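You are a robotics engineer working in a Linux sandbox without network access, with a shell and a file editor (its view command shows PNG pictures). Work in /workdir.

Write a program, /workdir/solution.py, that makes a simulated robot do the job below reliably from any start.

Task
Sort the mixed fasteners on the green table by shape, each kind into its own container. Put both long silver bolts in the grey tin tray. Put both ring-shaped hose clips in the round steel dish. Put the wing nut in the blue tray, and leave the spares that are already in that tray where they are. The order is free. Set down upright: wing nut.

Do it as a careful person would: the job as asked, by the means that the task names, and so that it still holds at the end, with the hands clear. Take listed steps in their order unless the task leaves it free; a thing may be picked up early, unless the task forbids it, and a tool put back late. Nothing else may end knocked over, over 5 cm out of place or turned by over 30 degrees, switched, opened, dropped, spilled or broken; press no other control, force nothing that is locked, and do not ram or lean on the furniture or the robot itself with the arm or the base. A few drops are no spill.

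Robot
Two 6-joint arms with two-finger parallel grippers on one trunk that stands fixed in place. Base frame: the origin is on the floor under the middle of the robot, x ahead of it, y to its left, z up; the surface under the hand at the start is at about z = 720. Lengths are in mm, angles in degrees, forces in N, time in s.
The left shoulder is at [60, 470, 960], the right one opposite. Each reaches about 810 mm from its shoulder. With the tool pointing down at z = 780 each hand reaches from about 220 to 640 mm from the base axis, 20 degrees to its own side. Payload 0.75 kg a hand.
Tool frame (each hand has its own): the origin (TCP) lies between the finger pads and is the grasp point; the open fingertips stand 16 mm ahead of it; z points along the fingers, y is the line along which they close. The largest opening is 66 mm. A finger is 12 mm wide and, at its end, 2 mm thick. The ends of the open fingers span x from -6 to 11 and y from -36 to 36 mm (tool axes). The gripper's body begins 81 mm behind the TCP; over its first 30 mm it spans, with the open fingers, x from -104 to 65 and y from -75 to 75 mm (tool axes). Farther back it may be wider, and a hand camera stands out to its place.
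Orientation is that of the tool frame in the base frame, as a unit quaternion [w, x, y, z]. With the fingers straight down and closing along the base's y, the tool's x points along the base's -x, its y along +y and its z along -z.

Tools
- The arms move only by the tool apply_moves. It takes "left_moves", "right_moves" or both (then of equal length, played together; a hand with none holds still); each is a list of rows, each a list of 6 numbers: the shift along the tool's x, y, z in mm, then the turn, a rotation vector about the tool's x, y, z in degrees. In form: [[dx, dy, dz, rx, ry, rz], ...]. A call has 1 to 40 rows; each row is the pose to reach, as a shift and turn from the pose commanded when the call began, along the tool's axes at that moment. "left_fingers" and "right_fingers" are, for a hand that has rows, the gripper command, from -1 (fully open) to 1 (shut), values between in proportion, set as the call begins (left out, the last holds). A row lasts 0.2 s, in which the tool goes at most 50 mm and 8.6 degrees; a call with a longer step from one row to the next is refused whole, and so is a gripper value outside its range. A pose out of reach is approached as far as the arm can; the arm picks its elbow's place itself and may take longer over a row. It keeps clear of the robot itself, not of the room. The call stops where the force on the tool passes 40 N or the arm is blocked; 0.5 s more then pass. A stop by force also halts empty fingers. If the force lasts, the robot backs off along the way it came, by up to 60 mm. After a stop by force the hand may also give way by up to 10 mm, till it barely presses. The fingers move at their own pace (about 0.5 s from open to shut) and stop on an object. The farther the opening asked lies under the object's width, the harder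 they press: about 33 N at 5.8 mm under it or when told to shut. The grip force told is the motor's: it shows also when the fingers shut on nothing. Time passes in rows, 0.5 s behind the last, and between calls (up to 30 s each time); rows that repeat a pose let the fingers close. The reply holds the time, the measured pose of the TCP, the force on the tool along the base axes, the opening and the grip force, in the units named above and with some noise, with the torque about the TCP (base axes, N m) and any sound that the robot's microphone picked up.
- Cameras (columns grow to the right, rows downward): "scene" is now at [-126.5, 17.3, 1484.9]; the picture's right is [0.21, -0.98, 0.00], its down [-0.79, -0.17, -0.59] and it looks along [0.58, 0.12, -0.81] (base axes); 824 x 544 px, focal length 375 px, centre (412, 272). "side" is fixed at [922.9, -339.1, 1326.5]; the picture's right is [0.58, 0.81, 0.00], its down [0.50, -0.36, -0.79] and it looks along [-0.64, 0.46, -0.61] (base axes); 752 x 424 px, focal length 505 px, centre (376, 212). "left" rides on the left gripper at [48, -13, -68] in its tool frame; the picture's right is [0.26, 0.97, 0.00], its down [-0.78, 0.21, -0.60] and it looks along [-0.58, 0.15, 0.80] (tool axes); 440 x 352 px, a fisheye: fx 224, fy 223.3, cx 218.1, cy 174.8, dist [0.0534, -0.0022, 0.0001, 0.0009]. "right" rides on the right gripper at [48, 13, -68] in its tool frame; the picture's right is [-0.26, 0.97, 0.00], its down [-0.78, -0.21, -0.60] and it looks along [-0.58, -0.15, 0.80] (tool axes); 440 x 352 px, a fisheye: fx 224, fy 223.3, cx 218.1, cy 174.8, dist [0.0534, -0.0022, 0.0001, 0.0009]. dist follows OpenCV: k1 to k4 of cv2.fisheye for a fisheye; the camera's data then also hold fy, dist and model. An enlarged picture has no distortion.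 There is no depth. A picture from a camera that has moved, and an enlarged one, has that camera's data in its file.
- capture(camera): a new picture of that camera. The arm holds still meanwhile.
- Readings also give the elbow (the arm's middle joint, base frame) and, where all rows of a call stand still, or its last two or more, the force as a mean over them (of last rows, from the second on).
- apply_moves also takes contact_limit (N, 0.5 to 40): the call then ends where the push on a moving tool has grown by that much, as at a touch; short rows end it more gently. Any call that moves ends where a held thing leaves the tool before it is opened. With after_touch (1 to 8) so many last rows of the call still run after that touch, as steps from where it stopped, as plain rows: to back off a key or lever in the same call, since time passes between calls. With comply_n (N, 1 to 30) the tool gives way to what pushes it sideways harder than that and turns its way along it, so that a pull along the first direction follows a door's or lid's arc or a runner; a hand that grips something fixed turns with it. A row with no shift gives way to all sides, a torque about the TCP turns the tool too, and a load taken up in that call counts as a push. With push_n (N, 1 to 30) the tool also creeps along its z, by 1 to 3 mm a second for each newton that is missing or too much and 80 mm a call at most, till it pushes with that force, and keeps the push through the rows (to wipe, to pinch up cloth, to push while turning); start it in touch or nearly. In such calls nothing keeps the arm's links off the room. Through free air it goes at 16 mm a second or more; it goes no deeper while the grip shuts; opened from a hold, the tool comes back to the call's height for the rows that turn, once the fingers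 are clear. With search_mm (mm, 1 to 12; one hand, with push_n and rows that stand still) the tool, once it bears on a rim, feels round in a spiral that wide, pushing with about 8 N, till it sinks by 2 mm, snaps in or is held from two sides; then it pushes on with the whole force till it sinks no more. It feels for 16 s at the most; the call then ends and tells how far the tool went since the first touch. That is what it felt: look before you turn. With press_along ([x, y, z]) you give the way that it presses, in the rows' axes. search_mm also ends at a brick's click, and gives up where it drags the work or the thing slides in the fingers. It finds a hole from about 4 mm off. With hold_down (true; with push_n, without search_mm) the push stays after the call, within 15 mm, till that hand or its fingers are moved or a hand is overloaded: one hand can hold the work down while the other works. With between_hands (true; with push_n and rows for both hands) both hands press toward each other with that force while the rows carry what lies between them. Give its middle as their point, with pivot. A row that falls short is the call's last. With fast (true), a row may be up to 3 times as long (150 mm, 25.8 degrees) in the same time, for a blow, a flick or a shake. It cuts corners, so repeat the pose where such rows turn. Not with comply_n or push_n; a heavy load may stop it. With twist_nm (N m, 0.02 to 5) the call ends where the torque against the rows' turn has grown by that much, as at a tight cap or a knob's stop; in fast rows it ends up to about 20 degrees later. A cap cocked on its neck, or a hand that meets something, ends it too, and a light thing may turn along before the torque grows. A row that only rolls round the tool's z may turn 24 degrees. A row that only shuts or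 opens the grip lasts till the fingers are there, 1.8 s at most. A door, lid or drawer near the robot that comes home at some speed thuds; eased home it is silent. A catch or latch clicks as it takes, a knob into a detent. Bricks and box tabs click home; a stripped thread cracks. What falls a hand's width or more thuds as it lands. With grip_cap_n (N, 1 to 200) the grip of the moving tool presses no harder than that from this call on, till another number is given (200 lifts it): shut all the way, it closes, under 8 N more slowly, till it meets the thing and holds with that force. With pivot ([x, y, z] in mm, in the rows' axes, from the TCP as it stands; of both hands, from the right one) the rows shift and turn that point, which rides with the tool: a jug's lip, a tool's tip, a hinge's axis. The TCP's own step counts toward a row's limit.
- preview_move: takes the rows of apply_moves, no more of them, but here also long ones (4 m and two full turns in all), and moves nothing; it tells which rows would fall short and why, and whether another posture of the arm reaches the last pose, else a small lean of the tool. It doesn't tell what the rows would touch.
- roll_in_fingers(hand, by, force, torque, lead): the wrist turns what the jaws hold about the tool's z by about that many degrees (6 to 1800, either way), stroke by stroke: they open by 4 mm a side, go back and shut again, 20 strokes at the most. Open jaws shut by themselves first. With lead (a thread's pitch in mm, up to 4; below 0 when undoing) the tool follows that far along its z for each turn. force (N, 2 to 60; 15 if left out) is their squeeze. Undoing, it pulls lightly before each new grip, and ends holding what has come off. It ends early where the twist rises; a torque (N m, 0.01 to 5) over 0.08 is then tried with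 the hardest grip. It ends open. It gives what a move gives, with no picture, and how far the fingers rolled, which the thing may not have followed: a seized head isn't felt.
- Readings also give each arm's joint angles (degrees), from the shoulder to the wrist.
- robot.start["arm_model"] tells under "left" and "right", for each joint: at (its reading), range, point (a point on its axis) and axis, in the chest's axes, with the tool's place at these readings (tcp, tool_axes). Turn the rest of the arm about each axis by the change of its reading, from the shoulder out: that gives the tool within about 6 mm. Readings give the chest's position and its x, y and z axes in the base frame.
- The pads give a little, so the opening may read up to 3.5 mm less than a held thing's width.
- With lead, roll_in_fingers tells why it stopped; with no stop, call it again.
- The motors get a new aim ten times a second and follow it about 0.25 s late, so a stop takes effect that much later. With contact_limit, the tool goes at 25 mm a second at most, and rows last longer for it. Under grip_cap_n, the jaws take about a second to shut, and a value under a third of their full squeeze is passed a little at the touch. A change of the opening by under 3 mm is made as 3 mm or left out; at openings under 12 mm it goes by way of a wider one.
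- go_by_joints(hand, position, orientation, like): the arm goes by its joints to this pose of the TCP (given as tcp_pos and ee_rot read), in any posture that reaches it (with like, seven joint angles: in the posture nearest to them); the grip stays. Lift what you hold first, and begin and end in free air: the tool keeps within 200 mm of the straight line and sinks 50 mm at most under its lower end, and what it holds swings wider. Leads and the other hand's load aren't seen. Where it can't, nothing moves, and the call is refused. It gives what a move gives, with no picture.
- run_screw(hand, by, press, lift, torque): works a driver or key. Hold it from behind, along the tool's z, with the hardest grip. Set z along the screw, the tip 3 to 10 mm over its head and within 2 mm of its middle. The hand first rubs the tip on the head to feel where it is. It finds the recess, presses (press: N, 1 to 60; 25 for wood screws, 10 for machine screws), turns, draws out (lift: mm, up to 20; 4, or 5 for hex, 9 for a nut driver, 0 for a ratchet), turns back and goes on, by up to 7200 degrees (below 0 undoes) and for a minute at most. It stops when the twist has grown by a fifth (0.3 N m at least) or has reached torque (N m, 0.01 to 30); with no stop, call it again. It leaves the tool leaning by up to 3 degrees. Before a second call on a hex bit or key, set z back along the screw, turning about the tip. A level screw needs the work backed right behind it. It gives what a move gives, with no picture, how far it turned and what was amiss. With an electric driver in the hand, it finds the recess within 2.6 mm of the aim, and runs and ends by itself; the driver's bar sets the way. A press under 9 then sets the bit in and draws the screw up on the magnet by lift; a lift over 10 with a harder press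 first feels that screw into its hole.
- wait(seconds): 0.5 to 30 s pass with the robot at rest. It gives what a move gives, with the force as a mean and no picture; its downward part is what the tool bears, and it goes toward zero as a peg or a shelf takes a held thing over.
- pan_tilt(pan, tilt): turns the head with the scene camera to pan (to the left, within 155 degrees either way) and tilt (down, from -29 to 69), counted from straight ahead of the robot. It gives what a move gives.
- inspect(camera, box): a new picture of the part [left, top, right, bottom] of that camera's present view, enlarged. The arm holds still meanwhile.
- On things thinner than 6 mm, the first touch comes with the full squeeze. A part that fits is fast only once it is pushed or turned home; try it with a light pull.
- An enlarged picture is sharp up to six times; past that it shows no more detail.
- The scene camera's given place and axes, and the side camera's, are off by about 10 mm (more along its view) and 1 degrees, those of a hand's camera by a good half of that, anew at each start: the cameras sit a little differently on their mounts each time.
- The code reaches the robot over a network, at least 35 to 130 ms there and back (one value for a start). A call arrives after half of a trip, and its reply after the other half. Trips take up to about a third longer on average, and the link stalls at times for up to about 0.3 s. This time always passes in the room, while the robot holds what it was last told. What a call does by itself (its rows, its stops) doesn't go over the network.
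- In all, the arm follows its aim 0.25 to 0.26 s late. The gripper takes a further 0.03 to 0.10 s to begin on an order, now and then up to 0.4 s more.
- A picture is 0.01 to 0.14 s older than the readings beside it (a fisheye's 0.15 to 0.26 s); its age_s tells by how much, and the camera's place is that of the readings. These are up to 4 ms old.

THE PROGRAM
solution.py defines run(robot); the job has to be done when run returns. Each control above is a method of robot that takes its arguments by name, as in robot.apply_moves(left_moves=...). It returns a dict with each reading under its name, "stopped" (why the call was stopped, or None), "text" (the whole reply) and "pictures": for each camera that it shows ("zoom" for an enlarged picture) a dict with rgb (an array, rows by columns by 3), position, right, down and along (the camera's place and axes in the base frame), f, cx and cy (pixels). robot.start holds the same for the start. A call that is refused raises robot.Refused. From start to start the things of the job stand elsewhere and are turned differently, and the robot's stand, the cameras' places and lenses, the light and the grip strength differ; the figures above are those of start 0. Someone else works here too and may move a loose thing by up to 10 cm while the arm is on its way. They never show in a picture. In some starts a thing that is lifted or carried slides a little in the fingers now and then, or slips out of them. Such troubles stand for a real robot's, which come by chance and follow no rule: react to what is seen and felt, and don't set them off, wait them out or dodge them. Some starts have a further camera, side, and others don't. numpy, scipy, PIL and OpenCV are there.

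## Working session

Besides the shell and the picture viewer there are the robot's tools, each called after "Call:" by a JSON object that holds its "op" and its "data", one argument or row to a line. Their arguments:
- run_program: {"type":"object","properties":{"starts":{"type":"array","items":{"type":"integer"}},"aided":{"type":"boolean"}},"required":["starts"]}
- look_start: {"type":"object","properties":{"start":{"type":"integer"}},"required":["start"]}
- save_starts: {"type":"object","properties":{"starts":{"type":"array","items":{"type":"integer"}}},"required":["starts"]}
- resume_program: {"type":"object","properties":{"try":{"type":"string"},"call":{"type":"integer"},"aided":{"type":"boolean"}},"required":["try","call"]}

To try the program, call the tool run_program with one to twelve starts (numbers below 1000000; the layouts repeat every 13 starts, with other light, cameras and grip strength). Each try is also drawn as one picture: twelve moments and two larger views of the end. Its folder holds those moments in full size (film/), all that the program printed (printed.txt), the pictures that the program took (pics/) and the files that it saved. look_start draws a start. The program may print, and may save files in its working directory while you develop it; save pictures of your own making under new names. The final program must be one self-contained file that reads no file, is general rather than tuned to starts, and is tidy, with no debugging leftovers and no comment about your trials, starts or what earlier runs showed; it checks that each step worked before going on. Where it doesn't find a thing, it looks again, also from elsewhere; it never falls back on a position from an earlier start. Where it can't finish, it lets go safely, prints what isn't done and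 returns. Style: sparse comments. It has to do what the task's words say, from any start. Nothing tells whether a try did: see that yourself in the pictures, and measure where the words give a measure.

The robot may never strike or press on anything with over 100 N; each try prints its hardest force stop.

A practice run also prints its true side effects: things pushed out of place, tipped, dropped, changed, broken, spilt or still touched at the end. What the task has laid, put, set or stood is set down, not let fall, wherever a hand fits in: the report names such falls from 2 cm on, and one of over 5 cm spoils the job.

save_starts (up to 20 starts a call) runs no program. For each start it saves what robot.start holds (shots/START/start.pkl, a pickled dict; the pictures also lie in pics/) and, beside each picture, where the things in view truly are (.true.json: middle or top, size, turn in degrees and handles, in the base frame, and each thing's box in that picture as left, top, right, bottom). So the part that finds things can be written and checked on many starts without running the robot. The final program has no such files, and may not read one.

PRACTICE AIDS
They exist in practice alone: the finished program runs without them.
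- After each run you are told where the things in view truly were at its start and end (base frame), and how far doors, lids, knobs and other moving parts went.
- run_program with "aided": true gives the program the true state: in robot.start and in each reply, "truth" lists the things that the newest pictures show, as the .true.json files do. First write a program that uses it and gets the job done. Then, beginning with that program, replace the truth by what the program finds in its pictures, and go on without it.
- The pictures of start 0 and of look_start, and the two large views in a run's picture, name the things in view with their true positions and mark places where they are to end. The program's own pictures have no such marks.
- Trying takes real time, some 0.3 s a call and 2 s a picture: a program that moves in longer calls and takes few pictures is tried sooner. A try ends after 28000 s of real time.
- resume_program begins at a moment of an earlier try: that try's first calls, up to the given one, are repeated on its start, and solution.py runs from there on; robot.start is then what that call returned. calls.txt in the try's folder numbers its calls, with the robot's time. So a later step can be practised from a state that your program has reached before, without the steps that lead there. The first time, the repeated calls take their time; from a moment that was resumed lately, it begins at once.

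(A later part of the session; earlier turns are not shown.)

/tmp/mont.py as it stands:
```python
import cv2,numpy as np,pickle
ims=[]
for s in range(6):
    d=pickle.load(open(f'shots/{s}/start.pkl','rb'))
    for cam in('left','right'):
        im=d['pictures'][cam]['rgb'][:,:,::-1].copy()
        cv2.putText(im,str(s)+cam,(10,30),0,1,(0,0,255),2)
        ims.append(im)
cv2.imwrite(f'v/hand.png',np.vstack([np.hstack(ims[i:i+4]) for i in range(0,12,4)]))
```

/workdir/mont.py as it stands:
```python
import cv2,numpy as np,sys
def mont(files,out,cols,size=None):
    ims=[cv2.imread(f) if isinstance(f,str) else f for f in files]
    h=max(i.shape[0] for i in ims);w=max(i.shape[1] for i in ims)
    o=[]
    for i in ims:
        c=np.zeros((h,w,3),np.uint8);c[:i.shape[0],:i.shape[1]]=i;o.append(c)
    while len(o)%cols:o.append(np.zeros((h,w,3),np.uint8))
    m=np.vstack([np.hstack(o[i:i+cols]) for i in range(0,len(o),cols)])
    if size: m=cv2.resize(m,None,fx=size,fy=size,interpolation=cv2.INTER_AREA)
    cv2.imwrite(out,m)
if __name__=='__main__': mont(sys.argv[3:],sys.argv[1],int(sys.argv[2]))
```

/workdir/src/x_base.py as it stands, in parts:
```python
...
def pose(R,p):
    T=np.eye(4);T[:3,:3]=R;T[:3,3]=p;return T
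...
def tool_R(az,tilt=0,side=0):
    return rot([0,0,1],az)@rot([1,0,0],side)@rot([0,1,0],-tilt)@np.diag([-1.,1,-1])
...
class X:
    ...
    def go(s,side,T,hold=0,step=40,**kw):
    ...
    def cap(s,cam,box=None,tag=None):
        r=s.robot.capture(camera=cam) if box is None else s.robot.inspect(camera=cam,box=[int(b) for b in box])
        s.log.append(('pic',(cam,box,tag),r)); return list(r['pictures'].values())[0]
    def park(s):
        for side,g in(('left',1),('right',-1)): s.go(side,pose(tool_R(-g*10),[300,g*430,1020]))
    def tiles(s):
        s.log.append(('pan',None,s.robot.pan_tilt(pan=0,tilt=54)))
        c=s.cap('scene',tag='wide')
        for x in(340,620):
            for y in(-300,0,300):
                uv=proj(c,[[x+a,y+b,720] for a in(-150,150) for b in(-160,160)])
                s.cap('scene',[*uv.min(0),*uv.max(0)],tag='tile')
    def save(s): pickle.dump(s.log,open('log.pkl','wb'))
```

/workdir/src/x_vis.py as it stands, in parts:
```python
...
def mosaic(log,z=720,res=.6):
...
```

Call:
{"op": "run_program", "data": {
  "starts": [7],
  "aided": true
}}

```text
start 7: the program ran to its end; ended at 46 s after 54 calls; force stops 0; side effects: none; picture: runs/005_start7/film.png
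truly, at the start (base frame, mm): bolt middle [255.0, -123.0, 729.0], turned -86.0 degrees; tin scrap tray middle [399.0, -158.0, 731.0], turned -55.0 degrees; bolt middle [292.0, -42.0, 729.0], turned -107.0 degrees; hose clip middle [271.0, 66.0, 726.0], turned -10.0 degrees; steel parts dish middle [368.0, 367.0, 741.0], turned -140.0 degrees; hose clip middle [390.0, 116.0, 726.0], turned -179.0 degrees; wing nut middle [396.0, 174.0, 730.0], turned 125.0 degrees; blue spares tray middle [635.0, 113.0, 731.0], turned -122.0 degrees; spark plug middle [532.0, -68.0, 728.0], turned 160.0 degrees; black test probe middle [575.0, 385.0, 725.0], turned -180.0 degrees; clear glass fuse middle [515.0, -190.0, 723.0], turned 110.0 degrees; multimeter dial middle [568.0, 485.0, 751.0], turned to -0.0 degrees (shut -48.0, open 48.0); blown glass fuse middle [545.0, -150.0, 723.0], turned 55.0 degrees; pink multimeter middle [565.0, 485.0, 738.0], turned 90.0 degrees; copper wire reel middle [603.0, -47.0, 744.0], turned 100.0 degrees; insulating tape middle [595.0, -165.0, 729.0], turned 90.0 degrees
truly, at the end (base frame, mm): bolt middle [255.0, -123.0, 729.0], turned -86.0 degrees; tin scrap tray middle [399.0, -158.0, 731.0], turned -55.0 degrees; bolt middle [292.0, -42.0, 729.0], turned -107.0 degrees; hose clip middle [271.0, 66.0, 726.0], turned -10.0 degrees; steel parts dish middle [368.0, 367.0, 741.0], turned -140.0 degrees; hose clip middle [390.0, 116.0, 726.0], turned -179.0 degrees; wing nut middle [396.0, 174.0, 730.0], turned 125.0 degrees; blue spares tray middle [635.0, 113.0, 731.0], turned -122.0 degrees; spare fibre washer middle [580.0, 85.0, 722.0], turned -92.0 degrees; spare fibre washer middle [615.0, 137.0, 722.0], turned -130.0 degrees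; yellow spare coil middle [659.0, 100.0, 733.0], turned -128.0 degrees; blue spare coil middle [688.0, 145.0, 733.0], turned -114.0 degrees; copper wire reel middle [603.0, -47.0, 744.0], turned 100.0 degrees; soldering iron cord middle [739.0, 216.0, 727.0]; spark plug middle [532.0, -68.0, 728.0], turned 160.0 degrees; loom connector middle [699.0, -47.0, 725.0], turned 102.0 degrees
truly, parts that move: multimeter dial turns from -48 (shut) to 48 (open) degrees: -0 at the start, -0 to -0 on the way, -0 at the end
36 0.96 1.57 1.99] [1.1, -0.9, 2.7]
  1.8 [1.55 1.44 1.46 0.96 1.5  2.  ] [0.2, -0.7, 3.1]
  1.5 [1.51 1.53 1.31 0.95 1.73 1.96] [-0.9, 0.4, 4.0]
  1.2 [1.21 1.49 1.4  0.74 1.51 1.4 ] [-6.0, 7.6, 1.9]
  0.9 [0.97 1.44 0.87 0.3  1.35 1.25] [-6.7, 9.4, 0.4]
  0.6 [0.67 1.47 0.75 0.23 0.7  1.13] [-1.1, 0.1, -1.0]
  0.3 [0.32 1.47 0.57 0.03 0.56 0.51] [-3.2, 4.3, -4.4]
  0.0 [ 0.14  1.51  0.23 -0.3   0.19  0.48] [3.0, -6.1, -4.6]
 -0.3 [-0.16  1.53 -0.03 -0.86  0.24 -0.03] [0.4, 0.2, -6.4]
 -0.6 [-0.46  1.44 -0.42 -0.9  -0.02 -0.19] [0.7, -1.1, -6.5]
 -0.9 [-0.7   1.24 -0.99 -1.56 -0.26 -0.14] [1.5, -3.5, -6.8]
 -1.2 [-0.88  0.81 -0.96 -1.94 -0.79 -0.72] [0.4, -1.7, -7.0]
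 -1.5 [-1.3   0.36 -1.15 -2.02 -1.3  -1.  ] [2.4, -5.2, -6.1]
 -1.5 [-1.42  0.34 -1.27 -1.91 -1.25 -1.17] [3.6, -5.3, -6.7]
  1.0 [1.04 0.46 0.86 0.01 0.55 1.13] [1.1, -1.4, 3.6]
  2.0 [1.84 1.59 1.73 1.43 1.66 2.06] [0.4, -1.3, 3.3]
 -0.5 [-0.51  1.54 -0.51 -0.91  0.13 -0.35] [0.2, -0.6, -5.1]
 -1.5 [-1.46  0.49 -1.36 -2.04 -0.91 -1.15] [0.3, -0.9, -6.6]
  0.0 [-0.09 -0.52 -0.49 -0.34  0.71  0.29] [2.8, -1.9, 5.2]
  0.0 [-0.09 -0.51 -0.42 -0.34  0.63  0.29] [2.2, -2.1, 5.0]
  0.3 [ 0.   -0.24  0.02 -0.08  0.45  0.5 ] [1.6, 0.1, 4.0]
  0.6 [ 0.34  0.17  0.01 -0.05  0.73  0.89] [0.6, -0.9, 3.9]
  0.9 [0.62 0.59 0.27 0.73 1.23 0.61] [-2.5, 2.1, 3.2]
  1.2 [0.94 0.92 0.5  1.23 1.48 0.79] [-2.8, 2.5, 3.6]
  1.5 [1.26 1.12 0.8  1.13 1.69 1.24] [1.9, -0.3, 4.3]
  1.8 [1.64 1.63 0.86 1.4  2.08 1.88] [-1.7, 1.8, 3.7]
  1.8 [1.68 1.72 0.85 1.26 2.14 2.02] [-1.4, 1.5, 3.0]
  1.5 [1.63 1.62 1.06 1.06 1.95 2.09] [-7.5, 5.7, 0.9]
  1.2 [1.37 1.73 0.75 0.68 2.05 1.84] [-4.9, 3.5, 0.9]
  0.9 [0.98 1.73 0.57 0.52 1.72 1.51] [-1.5, 1.9, -0.1]
  0.6 [0.69 1.64 0.47 0.32 1.15 0.91] [4.9, -4.6, -1.6]
  0.3 [0.25 1.63 0.42 0.37 0.92 0.28] [-4.1, 2.7, -4.3]
  0.0 [ 0.13  1.66  0.02 -0.61  0.69  0.19] [-3.6, 2.0, -4.3]
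 -0.3 [-0.31  1.66 -0.77 -0.28  0.61 -0.43] [3.3, -3.2, -4.6]
 -0.6 [-0.6   1.55 -0.82 -0.54 -0.24 -0.5 ] [5.6, -5.5, -7.0]
 -0.9 [-0.74  1.29 -0.94 -0.92 -0.49 -0.85] [9.9, -7.5, -6.8]
 -1.2 [-1.1   0.76 -1.06 -1.29 -0.84 -0.91] [9.9, -8.3, -6.1]
 -1.5 [-1.44  0.64 -1.46 -1.48 -0.84 -1.43] [7.1, -5.0, -6.5]
 -1.5 [-1.44  0.54 -1.53 -1.63 -0.99 -1.32] [11.8, -9.0, -5.3]
  1.0 [0.94 0.53 0.88 0.31 0.7  1.21] [3.2, -1.2, 3.5]
  2.0 [1.83 1.35 2.14 1.31 1.43 2.11] [2.2, -0.5, 4.5]
 -0.5 [-0.5   1.32  0.46 -0.6  -0.42 -0.41] [0.8, -0.4, -6.3]
 -1.5 [-1.44  0.39 -0.69 -1.69 -1.2  -1.14] [1.5, -1.1, -6.4]
```

```bash
cd /workdir; cat src/x_base.py > solution.py; cat >> solution.py <<'E'
def run(robot):
    x=X(robot); x.park(); x.tiles()
    tr=[t for k,a,r in x.log for t in r.get('truth',[])]
    parts={(t['name'],tuple(t['centre'])):t for t in tr if t['name'] in('bolt','hose clip','wing nut')}
    rng=np.random.default_rng(int(abs(robot.start['left_tcp_pos'][0]*10)))
    for side,g in(('left',1),('right',-1)):
        x.go(side,pose(tool_R(-g*40),[340,g*130,900]))
        x.cap(side,tag='raw'); x.cap(side,[120,90,320,200],tag='fing-1')
        x.go(side,pose(tool_R(-g*40,-20),[310,g*90,900]),hold=1)
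        x.cap(side,tag='raw'); x.cap(side,[120,90,320,200],tag='fing-1')
        for (n,c),t in parts.items():
            if (c[1]>-15)!=(g>0): continue
            v=np.array(c[:2])-[60,g*470]; rad=np.degrees(np.arctan2(v[1],v[0])); d=np.hypot(*v)
            if d>560: az,tl=rad,25
            else: az,tl=rad+rng.uniform(-70,70),rng.choice([0,25])
            if c[0]<290: az,tl=rad,0
            P=np.array([max(c[0],265),c[1],805.])
            x.go(side,pose(tool_R(az,tl),P+[0,0,50]),fingers=0.); x.go(side,pose(tool_R(az,tl),P),hold=1)
            x.cap(side,[110,0,330,200],tag='zoom')
            x.go(side,pose(tool_R(az,tl),P+[0,0,50]))
        x.go(side,pose(tool_R(-g*10),[300,g*430,1020]),fingers=-1)
    x.save()
E
```

```text
(no output)
```

Call:
{"op": "run_program", "data": {
  "starts": [13,15,17,19,20,21,22,23,24,25],
  "aided": true
}}

```text
start 13: the program ran to its end; ended at 42 s after 44 calls; force stops 0; side effects: none; picture: runs/006_start13/film.png
truly, at the start (base frame, mm): bolt middle [330.0, 65.0, 729.0], turned -72.0 degrees; tin scrap tray middle [449.0, -108.0, 731.0], turned -15.0 degrees; bolt middle [470.0, 35.0, 729.0], turned 180.0 degrees; hose clip middle [304.0, 246.0, 726.0], turned -118.0 degrees; steel parts dish middle [433.0, 237.0, 741.0], turned 89.0 degrees; hose clip middle [460.0, 100.0, 726.0], turned 65.0 degrees; wing nut middle [265.0, 62.0, 730.0], turned -146.0 degrees; blue spares tray middle [624.0, 133.0, 731.0], turned -114.0 degrees; spare fibre washer middle [589.0, 261.0, 720.0], turned -106.0 degrees; spark plug middle [582.0, -68.0, 728.0], turned 160.0 degrees; spare fibre washer middle [599.0, 153.0, 722.0], turned -121.0 degrees; clear glass fuse middle [565.0, -190.0, 723.0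], turned 110.0 degrees; black test probe middle [625.0, 385.0, 725.0], turned -180.0 degrees; blown glass fuse middle [595.0, -150.0, 723.0], turned 55.0 degrees; multimeter dial middle [618.0, 485.0, 751.0], turned to -0.0 degrees (shut -48.0, open 48.0); pink multimeter middle [615.0, 485.0, 738.0], turned 90.0 degrees
truly, at the end (base frame, mm): bolt middle [330.0, 65.0, 729.0], turned -72.0 degrees; tin scrap tray middle [449.0, -108.0, 731.0], turned -15.0 degrees; bolt middle [470.0, 35.0, 729.0], turned 180.0 degrees; hose clip middle [304.0, 246.0, 726.0], turned -118.0 degrees; steel parts dish middle [433.0, 237.0, 741.0], turned 89.0 degrees; hose clip middle [460.0, 100.0, 726.0], turned 65.0 degrees; wing nut middle [265.0, 62.0, 730.0], turned -146.0 degrees; blue spares tray middle [624.0, 133.0, 731.0], turned -114.0 degrees; multimeter dial middle [618.0, 485.0, 751.0], turned to -0.0 degrees (shut -48.0, open 48.0); pliers middle [582.0, -318.0, 728.0], turned 102.0 degrees; pink multimeter middle [615.0, 485.0, 738.0], turned 90.0 degrees; spare fibre washer middle [589.0, 261.0, 720.0], turned -106.0 degrees; black test probe middle [625.0, 385.0, 725.0], turned -180.0 degrees
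truly, parts that move: multimeter dial turns from -48 (shut) to 48 (open) degrees: -0 at the start, -0 to -0 on the way, -0 at the end

start 15: the program ran to its end; ended at 40 s after 44 calls; force stops 0; side effects: none; picture: runs/006_start15/film.png
truly, at the start (base frame, mm): bolt middle [273.0, 27.0, 729.0], turned -110.0 degrees; tin scrap tray middle [388.0, -118.0, 731.0], turned -164.0 degrees; bolt middle [490.0, 24.0, 729.0], turned -7.0 degrees; hose clip middle [353.0, 278.0, 726.0], turned 75.0 degrees; steel parts dish middle [526.0, 259.0, 744.0], turned -7.0 degrees; hose clip middle [429.0, 141.0, 726.0], turned 91.0 degrees; wing nut middle [324.0, 36.0, 730.0], turned -179.0 degrees; blue spares tray middle [595.0, 80.0, 731.0], turned 90.0 degrees; blue spare coil middle [567.0, 25.0, 733.0], turned 98.0 degrees; spark plug middle [582.0, -68.0, 728.0], turned 160.0 degrees; yellow spare coil middle [567.0, 78.0, 733.0], turned 84.0 degrees; clear glass fuse middle [565.0, -190.0, 723.0], turned 110.0 degrees; black test probe middle [625.0, 385.0, 725.0], turned -180.0 degrees; blown glass fuse middle [595.0, -150.0, 723.0], turned 55.0 degrees; multimeter dial middle [618.0, 485.0, 751.0], turned to -0.0 degrees (shut -48.0, open 48.0); copper wire reel middle [653.0, -47.0, 744.0], turned 100.0 degrees
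truly, at the end (base frame, mm): bolt middle [273.0, 27.0, 729.0], turned -110.0 degrees; tin scrap tray middle [388.0, -118.0, 731.0], turned -164.0 degrees; bolt middle [490.0, 24.0, 729.0], turned -7.0 degrees; hose clip middle [353.0, 278.0, 726.0], turned 75.0 degrees; steel parts dish middle [526.0, 259.0, 744.0], turned -7.0 degrees; hose clip middle [429.0, 141.0, 726.0], turned 91.0 degrees; wing nut middle [324.0, 36.0, 730.0], turned -179.0 degrees; blue spares tray middle [595.0, 80.0, 731.0], turned 90.0 degrees; multimeter dial middle [618.0, 485.0, 751.0], turned to -0.0 degrees (shut -48.0, open 48.0); pliers middle [582.0, -318.0, 728.0], turned 102.0 degrees; pink multimeter middle [615.0, 485.0, 738.0], turned 90.0 degrees; black test probe middle [625.0, 385.0, 725.0], turned -180.0 degrees
truly, parts that move: multimeter dial turns from -48 (shut) to 48 (open) degrees: -0 at the start, -0 to -0 on the way, -0 at the end

start 17: the program ran to its end; ended at 44 s after 44 calls; force stops 0; side effects: none; picture: runs/006_start17/film.png
truly, at the start (base frame, mm): bolt middle [230.0, -33.0, 729.0], turned 87.0 degrees; tin scrap tray middle [354.0, -166.0, 731.0], turned 76.0 degrees; bolt middle [398.0, -45.0, 729.0], turned 129.0 degrees; hose clip middle [300.0, 168.0, 726.0], turned -100.0 degrees; steel parts dish middle [359.0, 308.0, 741.0], turned -65.0 degrees; hose clip middle [391.0, 49.0, 726.0], turned -52.0 degrees; wing nut middle [451.0, 113.0, 730.0], turned -85.0 degrees; blue spares tray middle [592.0, 82.0, 731.0], turned 10.0 degrees; spark plug middle [532.0, -68.0, 728.0], turned 160.0 degrees; black test probe middle [575.0, 385.0, 725.0], turned -180.0 degrees; clear glass fuse middle [515.0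, -190.0, 723.0], turned 110.0 degrees; blown glass fuse middle [545.0, -150.0, 723.0], turned 55.0 degrees; multimeter dial middle [568.0, 485.0, 751.0], turned to -0.0 degrees (shut -48.0, open 48.0); spare fibre washer middle [544.0, 40.0, 722.0], turned 15.0 degrees; blue spare coil middle [532.0, 100.0, 733.0], turned 18.0 degrees; copper wire reel middle [603.0, -47.0, 744.0], turned 100.0 degrees
truly, at the end (base frame, mm): bolt middle [230.0, -33.0, 729.0], turned 87.0 degrees; tin scrap tray middle [354.0, -166.0, 731.0], turned 76.0 degrees; bolt middle [398.0, -45.0, 729.0], turned 129.0 degrees; hose clip middle [300.0, 168.0, 726.0], turned -100.0 degrees; steel parts dish middle [359.0, 308.0, 741.0], turned -65.0 degrees; hose clip middle [391.0, 49.0, 726.0], turned -52.0 degrees; wing nut middle [451.0, 113.0, 730.0], turned -85.0 degrees; blue spares tray middle [592.0, 82.0, 731.0], turned 10.0 degrees; multimeter dial middle [568.0, 485.0, 751.0], turned to -0.0 degrees (shut -48.0, open 48.0); pliers middle [532.0, -318.0, 728.0], turned 102.0 degrees; pink multimeter middle [565.0, 485.0, 738.0], turned 90.0 degrees; black test probe middle [575.0, 385.0, 725.0], turned -180.0 degrees; clear glass fuse middle [515.0, -190.0, 723.0], turned 110.0 degrees; red test probe middle [575.0, 590.0, 725.0], turned 180.0 degrees
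truly, parts that move: multimeter dial turns from -48 (shut) to 48 (open) degrees: -0 at the start, -0 to -0 on the way, -0 at the end

start 19: the program ran to its end; ended at 40 s after 44 calls; force stops 0; side effects: none; picture: runs/006_start19/film.png
truly, at the start (base frame, mm): bolt middle [320.0, -180.0, 729.0], turned 0.0 degrees; tin scrap tray middle [430.0, -130.0, 731.0], turned 90.0 degrees; bolt middle [333.0, 27.0, 729.0], turned -37.0 degrees; hose clip middle [297.0, 248.0, 726.0], turned 92.0 degrees; steel parts dish middle [418.0, 265.0, 741.0], turned 177.0 degrees; hose clip middle [412.0, 43.0, 726.0], turned 144.0 degrees; wing nut middle [359.0, -28.0, 730.0], turned -6.0 degrees; blue spares tray middle [616.0, 86.0, 731.0], turned 131.0 degrees; spark plug middle [532.0, -118.0, 728.0], turned 160.0 degrees; clear glass fuse middle [515.0, -240.0, 723.0], turned 110.0 degrees; yellow spare coil middle [596.0, 67.0, 733.0], turned 125.0 degrees; blown glass fuse middle [545.0, -200.0, 723.0], turned 55.0 degrees; black test probe middle [575.0, 335.0, 725.0], turned -180.0 degrees; copper wire reel middle [603.0, -97.0, 744.0], turned 100.0 degrees; multimeter dial middle [568.0, 435.0, 751.0], turned to -0.0 degrees (shut -48.0, open 48.0); spare fibre washer middle [645.0, 100.0, 722.0], turned 124.0 degrees
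truly, at the end (base frame, mm): bolt middle [320.0, -180.0, 729.0], turned 0.0 degrees; tin scrap tray middle [430.0, -130.0, 731.0], turned 90.0 degrees; bolt middle [333.0, 27.0, 729.0], turned -37.0 degrees; hose clip middle [297.0, 248.0, 726.0], turned 92.0 degrees; steel parts dish middle [418.0, 265.0, 741.0], turned 177.0 degrees; hose clip middle [412.0, 43.0, 726.0], turned 144.0 degrees; wing nut middle [359.0, -28.0, 730.0], turned -6.0 degrees; blue spares tray middle [616.0, 86.0, 731.0], turned 131.0 degrees; multimeter dial middle [568.0, 435.0, 751.0], turned to -0.0 degrees (shut -48.0, open 48.0); pliers middle [532.0, -368.0, 728.0], turned 102.0 degrees; pink multimeter middle [565.0, 435.0, 738.0], turned 90.0 degrees; clear glass fuse middle [515.0, -240.0, 723.0], turned 110.0 degrees; black test probe middle [575.0, 335.0, 725.0], turned -180.0 degrees; red test probe middle [575.0, 540.0, 725.0], turned 180.0 degrees; solder reel middle [600.0, -280.0, 733.0], turned 120.0 degrees; blown glass fuse middle [545.0, -200.0, 723.0], turned 55.0 degrees
truly, parts that move: multimeter dial turns from -48 (shut) to 48 (open) degrees: -0 at the start, -0 to -0 on the way, -0 at the end; top left parts cabinet drawer slides from 0 (shut) to 125 (open) mm: 0 at the start, 0 to 0 on the way, 0 at the end

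start 20: the program ran to its end; ended at 41 s after 44 calls; force stops 0; side effects: none; picture: runs/006_start20/film.png
truly, at the start (base frame, mm): bolt middle [255.0, -123.0, 729.0], turned -86.0 degrees; tin scrap tray middle [399.0, -158.0, 731.0], turned -55.0 degrees; bolt middle [292.0, -42.0, 729.0], turned -107.0 degrees; hose clip middle [271.0, 66.0, 726.0], turned -10.0 degrees; steel parts dish middle [368.0, 367.0, 741.0], turned -140.0 degrees; hose clip middle [390.0, 116.0, 726.0], turned -179.0 degrees; wing nut middle [396.0, 174.0, 730.0], turned 125.0 degrees; blue spares tray middle [635.0, 113.0, 731.0], turned -122.0 degrees; spark plug middle [532.0, -67.0, 728.0], turned 160.0 degrees; clear glass fuse middle [515.0, -190.0, 723.0], turned 110.0 degrees; blown glass fuse middle [545.0, -150.0, 723.0], turned 55.0 degrees; copper wire reel middle [603.0, -47.0, 744.0], turned 100.0 degrees; insulating tape middle [595.0, -165.0, 729.0], turned 90.0 degrees; solder reel middle [600.0, -230.0, 733.0], turned 120.0 degrees; pliers middle [532.0, -317.0, 728.0], turned 102.0 degrees; flux pot lid middle [635.0, -105.0, 723.0], turned 90.0 degrees
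truly, at the end (base frame, mm): bolt middle [255.0, -123.0, 729.0], turned -86.0 degrees; tin scrap tray middle [399.0, -158.0, 731.0], turned -55.0 degrees; bolt middle [292.0, -42.0, 729.0], turned -107.0 degrees; hose clip middle [271.0, 66.0, 726.0], turned -10.0 degrees; steel parts dish middle [368.0, 367.0, 741.0], turned -140.0 degrees; hose clip middle [390.0, 116.0, 726.0], turned -179.0 degrees; wing nut middle [396.0, 174.0, 730.0], turned 125.0 degrees; blue spares tray middle [635.0, 113.0, 731.0], turned -122.0 degrees; multimeter dial middle [568.0, 485.0, 751.0], turned to -0.0 degrees (shut -48.0, open 48.0); pliers middle [532.0, -317.0, 728.0], turned 102.0 degrees; pink multimeter middle [565.0, 485.0, 738.0], turned 90.0 degrees; black test probe middle [575.0, 385.0, 725.0], turned -180.0 degrees; clear glass fuse middle [515.0, -190.0, 723.0], turned 110.0 degrees; red test probe middle [575.0, 590.0, 725.0], turned -180.0 degrees
truly, parts that move: multimeter dial turns from -48 (shut) to 48 (open) degrees: -0 at the start, -0 to -0 on the way, -0 at the end

start 21: the program ran to its end; ended at 39 s after 44 calls; force stops 0; side effects: none; picture: runs/006_start21/film.png
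truly, at the start (base frame, mm): bolt middle [319.0, -143.0, 729.0], turned 82.0 degrees; tin scrap tray middle [429.0, -202.0, 731.0], turned -177.0 degrees; bolt middle [420.0, -15.0, 729.0], turned 180.0 degrees; hose clip middle [338.0, 75.0, 726.0], turned -149.0 degrees; steel parts dish middle [398.0, 229.0, 741.0], turned -108.0 degrees; hose clip middle [423.0, 41.0, 726.0], turned 91.0 degrees; wing nut middle [246.0, 25.0, 730.0], turned -30.0 degrees; blue spares tray middle [597.0, 52.0, 731.0], turned 94.0 degrees; spark plug middle [532.0, -118.0, 728.0], turned 160.0 degrees; clear glass fuse middle [515.0, -240.0, 723.0], turned 110.0 degrees; blown glass fuse middle [545.0, -200.0, 723.0], turned 55.0 degrees; copper wire reel middle [603.0, -97.0, 744.0], turned 100.0 degrees; blue spare coil middle [573.0, -5.0, 733.0], turned 102.0 degrees; insulating tape middle [595.0, -215.0, 729.0], turned 90.0 degrees; yellow spare coil middle [569.0, 48.0, 733.0], turned 88.0 degrees; flux pot lid middle [635.0, -155.0, 723.0], turned 90.0 degrees
truly, at the end (base frame, mm): bolt middle [269.0, -202.0, 729.0], turned 90.0 degrees; tin scrap tray middle [429.0, -202.0, 731.0], turned -177.0 degrees; bolt middle [420.0, -15.0, 729.0], turned 180.0 degrees; hose clip middle [338.0, 75.0, 726.0], turned -149.0 degrees; steel parts dish middle [398.0, 229.0, 741.0], turned -108.0 degrees; hose clip middle [423.0, 41.0, 726.0], turned 91.0 degrees; wing nut middle [246.0, 25.0, 730.0], turned -30.0 degrees; blue spares tray middle [597.0, 52.0, 731.0], turned 94.0 degrees; multimeter dial middle [568.0, 435.0, 751.0], turned to -0.0 degrees (shut -48.0, open 48.0); pliers middle [532.0, -368.0, 728.0], turned 102.0 degrees; pink multimeter middle [565.0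, 435.0, 738.0], turned 90.0 degrees; clear glass fuse middle [515.0, -240.0, 723.0], turned 110.0 degrees; black test probe middle [575.0, 335.0, 725.0], turned -180.0 degrees; red test probe middle [575.0, 540.0, 725.0], turned 180.0 degrees; solder reel middle [600.0, -280.0, 733.0], turned 120.0 degrees; blown glass fuse middle [545.0, -200.0, 723.0], turned 55.0 degrees
truly, parts that move: multimeter dial turns from -48 (shut) to 48 (open) degrees: -0 at the start, -0 to -0 on the way, -0 at the end

start 22: the program ran to its end; ended at 44 s after 44 calls; force stops 0; side effects: none; picture: runs/006_start22/film.png
truly, at the start (base frame, mm): bolt middle [330.0, -25.0, 729.0], turned -177.0 degrees; tin scrap tray middle [388.0, -162.0, 731.0], turned -75.0 degrees; bolt middle [506.0, -51.0, 729.0], turned 95.0 degrees; hose clip middle [373.0, 123.0, 726.0], turned 0.0 degrees; steel parts dish middle [428.0, 287.0, 741.0], turned -1.0 degrees; hose clip middle [483.0, 127.0, 726.0], turned 130.0 degrees; wing nut middle [266.0, 157.0, 730.0], turned -11.0 degrees; blue spares tray middle [650.0, 173.0, 731.0], turned -77.0 degrees; spare fibre washer middle [602.0, 224.0, 722.0], turned -90.0 degrees; black test probe middle [625.0, 385.0, 725.0], turned -180.0 degrees; multimeter dial middle [618.0, 485.0, 751.0], turned to -0.0 degrees (shut -48.0, open 48.0); blue spare coil middle [665.0, 233.0, 733.0], turned -70.0 degrees; pink multimeter middle [615.0, 485.0, 738.0], turned 90.0 degrees; spare fibre washer middle [647.0, 158.0, 722.0], turned 27.0 degrees; yellow spare coil middle [665.0, 107.0, 742.0], turned -32.0 degrees; red test probe middle [625.0, 590.0, 725.0], turned 180.0 degrees
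truly, at the end (base frame, mm): bolt middle [330.0, -25.0, 729.0], turned -177.0 degrees; tin scrap tray middle [388.0, -162.0, 731.0], turned -75.0 degrees; bolt middle [506.0, -51.0, 729.0], turned 95.0 degrees; hose clip middle [373.0, 123.0, 726.0], turned 0.0 degrees; steel parts dish middle [428.0, 287.0, 741.0], turned -1.0 degrees; hose clip middle [483.0, 127.0, 726.0], turned 130.0 degrees; wing nut middle [266.0, 157.0, 730.0], turned -11.0 degrees; blue spares tray middle [650.0, 173.0, 731.0], turned -77.0 degrees; multimeter dial middle [618.0, 485.0, 751.0], turned to -0.0 degrees (shut -48.0, open 48.0); pliers middle [582.0, -318.0, 728.0], turned 102.0 degrees; pink multimeter middle [615.0, 485.0, 738.0], turned 90.0 degrees; black test probe middle [625.0, 385.0, 725.0], turned -180.0 degrees
truly, parts that move: multimeter dial turns from -48 (shut) to 48 (open) degrees: -0 at the start, -0 to -0 on the way, -0 at the end

start 23: the program ran to its end; ended at 39 s after 44 calls; force stops 0; side effects: none; picture: runs/006_start23/film.png
truly, at the start (base frame, mm): bolt middle [229.0, -95.0, 729.0], turned 70.0 degrees; tin scrap tray middle [355.0, -216.0, 731.0], turned -125.0 degrees; bolt middle [433.0, -75.0, 729.0], turned -77.0 degrees; hose clip middle [383.0, 167.0, 726.0], turned -105.0 degrees; steel parts dish middle [378.0, 296.0, 741.0], turned 77.0 degrees; hose clip middle [290.0, 39.0, 726.0], turned -173.0 degrees; wing nut middle [259.0, 123.0, 730.0], turned -13.0 degrees; blue spares tray middle [628.0, 78.0, 731.0], turned -139.0 degrees; spare fibre washer middle [406.0, 26.0, 720.0], turned 20.0 degrees; spark plug middle [532.0, -118.0, 728.0], turned 160.0 degrees; clear glass fuse middle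 [515.0, -240.0, 723.0], turned 110.0 degrees; blown glass fuse middle [545.0, -200.0, 723.0], turned 55.0 degrees; copper wire reel middle [603.0, -97.0, 744.0], turned 100.0 degrees; insulating tape middle [595.0, -215.0, 729.0], turned 90.0 degrees; flux pot lid middle [635.0, -155.0, 723.0], turned 90.0 degrees; solder reel middle [600.0, -280.0, 733.0], turned 120.0 degrees
truly, at the end (base frame, mm): bolt middle [229.0, -95.0, 729.0], turned 70.0 degrees; tin scrap tray middle [355.0, -216.0, 731.0], turned -125.0 degrees; bolt middle [433.0, -75.0, 729.0], turned -77.0 degrees; hose clip middle [383.0, 167.0, 726.0], turned -105.0 degrees; steel parts dish middle [378.0, 296.0, 741.0], turned 77.0 degrees; hose clip middle [290.0, 39.0, 726.0], turned -173.0 degrees; wing nut middle [259.0, 123.0, 730.0], turned -13.0 degrees; blue spares tray middle [628.0, 78.0, 731.0], turned -139.0 degrees; multimeter dial middle [568.0, 435.0, 751.0], turned to -0.0 degrees (shut -48.0, open 48.0); pliers middle [532.0, -368.0, 728.0], turned 102.0 degrees; pink multimeter middle [565.0, 435.0, 738.0], turned 90.0 degrees; clear glass fuse middle [515.0, -240.0, 723.0], turned 110.0 degrees; black test probe middle [575.0, 335.0, 725.0], turned -180.0 degrees; red test probe middle [575.0, 540.0, 725.0], turned 180.0 degrees; solder reel middle [600.0, -280.0, 733.0], turned 120.0 degrees; top left parts cabinet drawer middle [524.0, 811.0, 968.0], slid to 0.0 (shut 0.0, open 125.0)
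truly, parts that move: multimeter dial turns from -48 (shut) to 48 (open) degrees: -0 at the start, -0 to -0 on the way, -0 at the end; top left parts cabinet drawer slides from 0 (shut) to 125 (open) mm: 0 at the start, 0 to 0 on the way, 0 at the end

start 24: the program ran to its end; ended at 39 s after 44 calls; force stops 0; side effects: none; picture: runs/006_start24/film.png
truly, at the start (base frame, mm): bolt middle [271.0, -87.0, 729.0], turned -179.0 degrees; tin scrap tray middle [433.0, -146.0, 731.0], turned 40.0 degrees; bolt middle [454.0, 44.0, 729.0], turned 15.0 degrees; hose clip middle [293.0, 91.0, 726.0], turned 153.0 degrees; steel parts dish middle [448.0, 303.0, 741.0], turned -171.0 degrees; hose clip middle [428.0, 100.0, 726.0], turned 96.0 degrees; wing nut middle [395.0, 191.0, 730.0], turned -29.0 degrees; blue spares tray middle [662.0, 150.0, 731.0], turned 176.0 degrees; spark plug middle [582.0, -68.0, 728.0], turned 160.0 degrees; clear glass fuse middle [565.0, -190.0, 723.0], turned 110.0 degrees; blown glass fuse middle [595.0, -150.0, 723.0], turned 55.0 degrees; copper wire reel middle [653.0, -47.0, 744.0], turned 100.0 degrees; insulating tape middle [645.0, -165.0, 729.0], turned 90.0 degrees; solder reel middle [650.0, -230.0, 733.0], turned 120.0 degrees; pliers middle [582.0, -318.0, 728.0], turned 102.0 degrees; flux pot lid middle [685.0, -105.0, 723.0], turned 90.0 degrees
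truly, at the end (base frame, mm): bolt middle [271.0, -87.0, 729.0], turned -179.0 degrees; tin scrap tray middle [433.0, -146.0, 731.0], turned 40.0 degrees; bolt middle [454.0, 44.0, 729.0], turned 15.0 degrees; hose clip middle [293.0, 91.0, 726.0], turned 153.0 degrees; steel parts dish middle [448.0, 303.0, 741.0], turned -171.0 degrees; hose clip middle [428.0, 100.0, 726.0], turned 96.0 degrees; wing nut middle [395.0, 191.0, 730.0], turned -29.0 degrees; blue spares tray middle [662.0, 150.0, 731.0], turned 176.0 degrees; multimeter dial middle [618.0, 485.0, 751.0], turned to -0.0 degrees (shut -48.0, open 48.0); pliers middle [582.0, -318.0, 728.0], turned 102.0 degrees; pink multimeter middle [615.0, 485.0, 738.0], turned 90.0 degrees; black test probe middle [625.0, 385.0, 725.0], turned -180.0 degrees
truly, parts that move: multimeter dial turns from -48 (shut) to 48 (open) degrees: -0 at the start, -0 to -0 on the way, -0 at the end

start 25: the program ran to its end; ended at 41 s after 44 calls; force stops 0; side effects: none; picture: runs/006_start25/film.png
truly, at the start (base frame, mm): bolt middle [322.0, -114.0, 729.0], turned -87.0 degrees; tin scrap tray middle [426.0, -183.0, 731.0], turned 101.0 degrees; bolt middle [400.0, -81.0, 729.0], turned -172.0 degrees; hose clip middle [293.0, 122.0, 726.0], turned -32.0 degrees; steel parts dish middle [382.0, 288.0, 741.0], turned -133.0 degrees; hose clip middle [376.0, 120.0, 726.0], turned 180.0 degrees; wing nut middle [420.0, 143.0, 730.0], turned -90.0 degrees; blue spares tray middle [651.0, 121.0, 731.0], turned 9.0 degrees; spark plug middle [582.0, -68.0, 728.0], turned 160.0 degrees; clear glass fuse middle [565.0, -190.0, 723.0], turned 110.0 degrees; blue spare coil middle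 [591.0, 140.0, 733.0], turned 17.0 degrees; blown glass fuse middle [595.0, -150.0, 723.0], turned 55.0 degrees; spare fibre washer middle [602.0, 80.0, 722.0], turned 15.0 degrees; copper wire reel middle [653.0, -47.0, 744.0], turned 100.0 degrees; yellow spare coil middle [644.0, 150.0, 733.0], turned 4.0 degrees; insulating tape middle [645.0, -165.0, 729.0], turned 90.0 degrees
truly, at the end (base frame, mm): bolt middle [322.0, -114.0, 729.0], turned -87.0 degrees; tin scrap tray middle [426.0, -183.0, 731.0], turned 101.0 degrees; bolt middle [400.0, -81.0, 729.0], turned -172.0 degrees; hose clip middle [293.0, 122.0, 726.0], turned -32.0 degrees; steel parts dish middle [382.0, 288.0, 741.0], turned -133.0 degrees; hose clip middle [376.0, 120.0, 726.0], turned 180.0 degrees; wing nut middle [420.0, 143.0, 730.0], turned -90.0 degrees; blue spares tray middle [651.0, 121.0, 731.0], turned 9.0 degrees; multimeter dial middle [618.0, 485.0, 751.0], turned to -0.0 degrees (shut -48.0, open 48.0); pliers middle [582.0, -318.0, 728.0], turned 102.0 degrees; pink multimeter middle [615.0, 485.0, 738.0], turned 90.0 degrees; black test probe middle [625.0, 385.0, 725.0], turned -180.0 degrees
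truly, parts that move: multimeter dial turns from -48 (shut) to 48 (open) degrees: -0 at the start, -0 to -0 on the way, -0 at the end
```

```bash
cd /workdir
cat > /tmp/an6.py <<'E'
import sys,glob;sys.path.insert(0,'src');sys.path.insert(0,'.')
from x_vis import *
from mont import mont
ims=[]
for f in sorted(glob.glob('runs/003*/log.pkl')+glob.glob('runs/006*/log.pkl'),key=lambda f:int(f.split('start')[1].split('/')[0])%13):
    log=pickle.load(open(f,'rb')); M,(x0,y0,res)=mosaic(log,722)
    t=[t for t in log[0][2]['truth'] if t['name']=='blue spares tray'][0]['centre']
    M=M.copy()
    for g in(1,-1):
        for r,col in((658,(0,255,0)),(697,(255,255,0))): cv2.circle(M,(int((g*470-y0)/res),int((60-x0)/res)),int(r/res),col,1)
    i,j=int((t[0]-x0)/res),int((t[1]-y0)/res)
    im=M[i-230:i+190,j-215:j+215][::-1,::-1,::-1].copy(); cv2.putText(im,f.split('start')[1][:-8],(5,25),0,.8,(0,0,255),2); ims.append(im)
mont(ims,'v/a.png',5,.8)
E
python3 /tmp/an6.py
```

```text
(no output)
```

View /workdir/v/a.png

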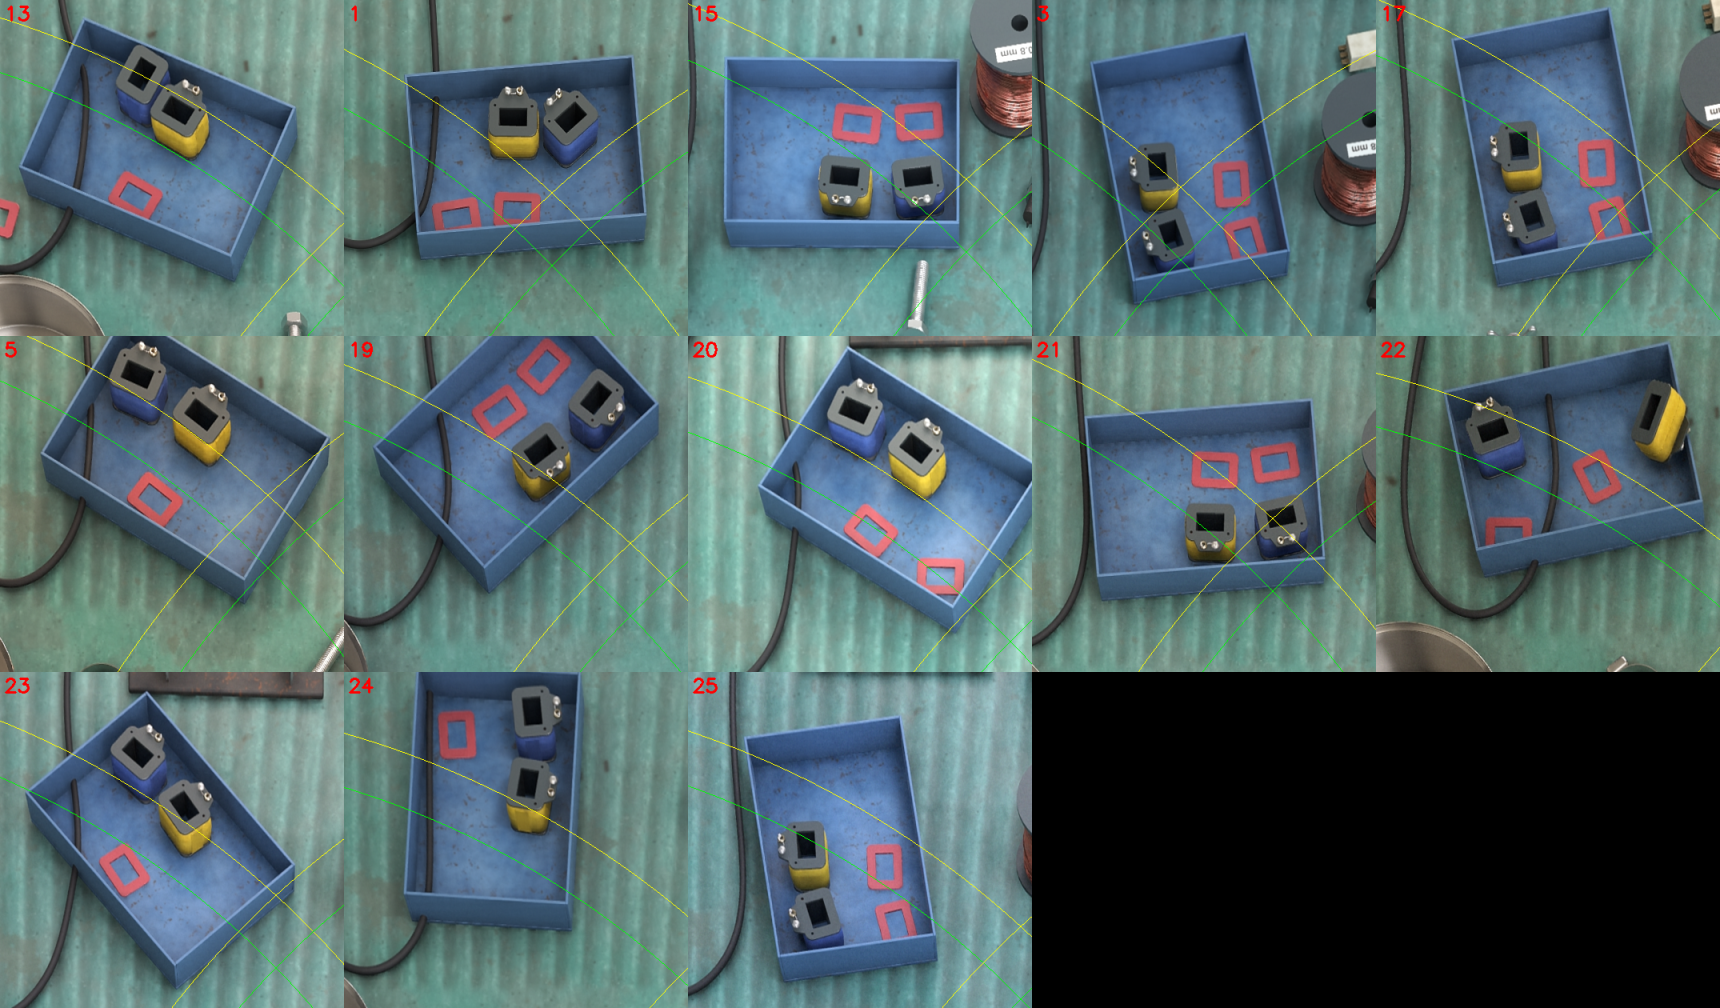

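```bash
cd /workdir; cat > /tmp/an7.py <<'E'
import sys,glob;sys.path.insert(0,'src');sys.path.insert(0,'.')
from x_vis import *
from mont import mont
rows=[]
def feat(im):
    f=cv2.GaussianBlur(im.astype(np.float32),(0,0),.7)+4
    g=np.log(f[...,1]/f[...,0]); g0=np.median(g); L=np.log(f[...,0]); L0=np.median(L)
    a=np.clip((g0-g)/.5,-.2,1.2); b=np.clip((L-L0)/1.,-.7,.7)
    return np.vstack([im[...,::-1],np.dstack([np.uint8((a+.2)/1.4*255)]*3),np.dstack([np.uint8((b+.7)/1.4*255)]*3)]),g0
for st in(15,20,22,24):
    log=pickle.load(open(f'runs/006_start{st}/log.pkl','rb')); M,(x0,y0,res)=mosaic(log,729)
    ims=[];gs=[]
    for t in log[0][2]['truth']:
        if t['name'] in('bolt','hose clip','wing nut'):
            i,j=int((t['centre'][0]-x0)/res),int((t['centre'][1]-y0)/res)
            a,g=feat(M[max(i-70,0):max(i-70,0)+140,j-80:j+80]);ims.append(a);gs.append(g)
    ims=ims[:5]
    for k,a,r in log:
        if k=='pic' and a[2]=='zoom':
            im=r['pictures']['zoom']['rgb']; a,g=feat(cv2.resize(im[110:-30,50:-50],(160,140),interpolation=cv2.INTER_AREA));ims.append(a);gs.append(g)
    print(st,np.round(gs,2))
    while len(ims)<10: ims.append(ims[0]*0)
    rows.append(np.hstack(ims[:10]))
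cv2.imwrite('v/a.png',np.vstack(rows[:3]))
E
python3 /tmp/an7.py
```

```text
15 [0.34 0.36 0.36 0.36 0.33 0.24 0.27 0.32 0.28 0.23]
20 [0.34 0.29 0.3  0.33 0.33 0.25 0.27 0.31 0.35 0.37]
22 [0.26 0.26 0.25 0.29 0.24 0.23 0.28 0.2  0.25 0.23]
24 [0.3  0.31 0.29 0.3  0.34 0.28 0.25 0.29 0.25 0.2 ]
```

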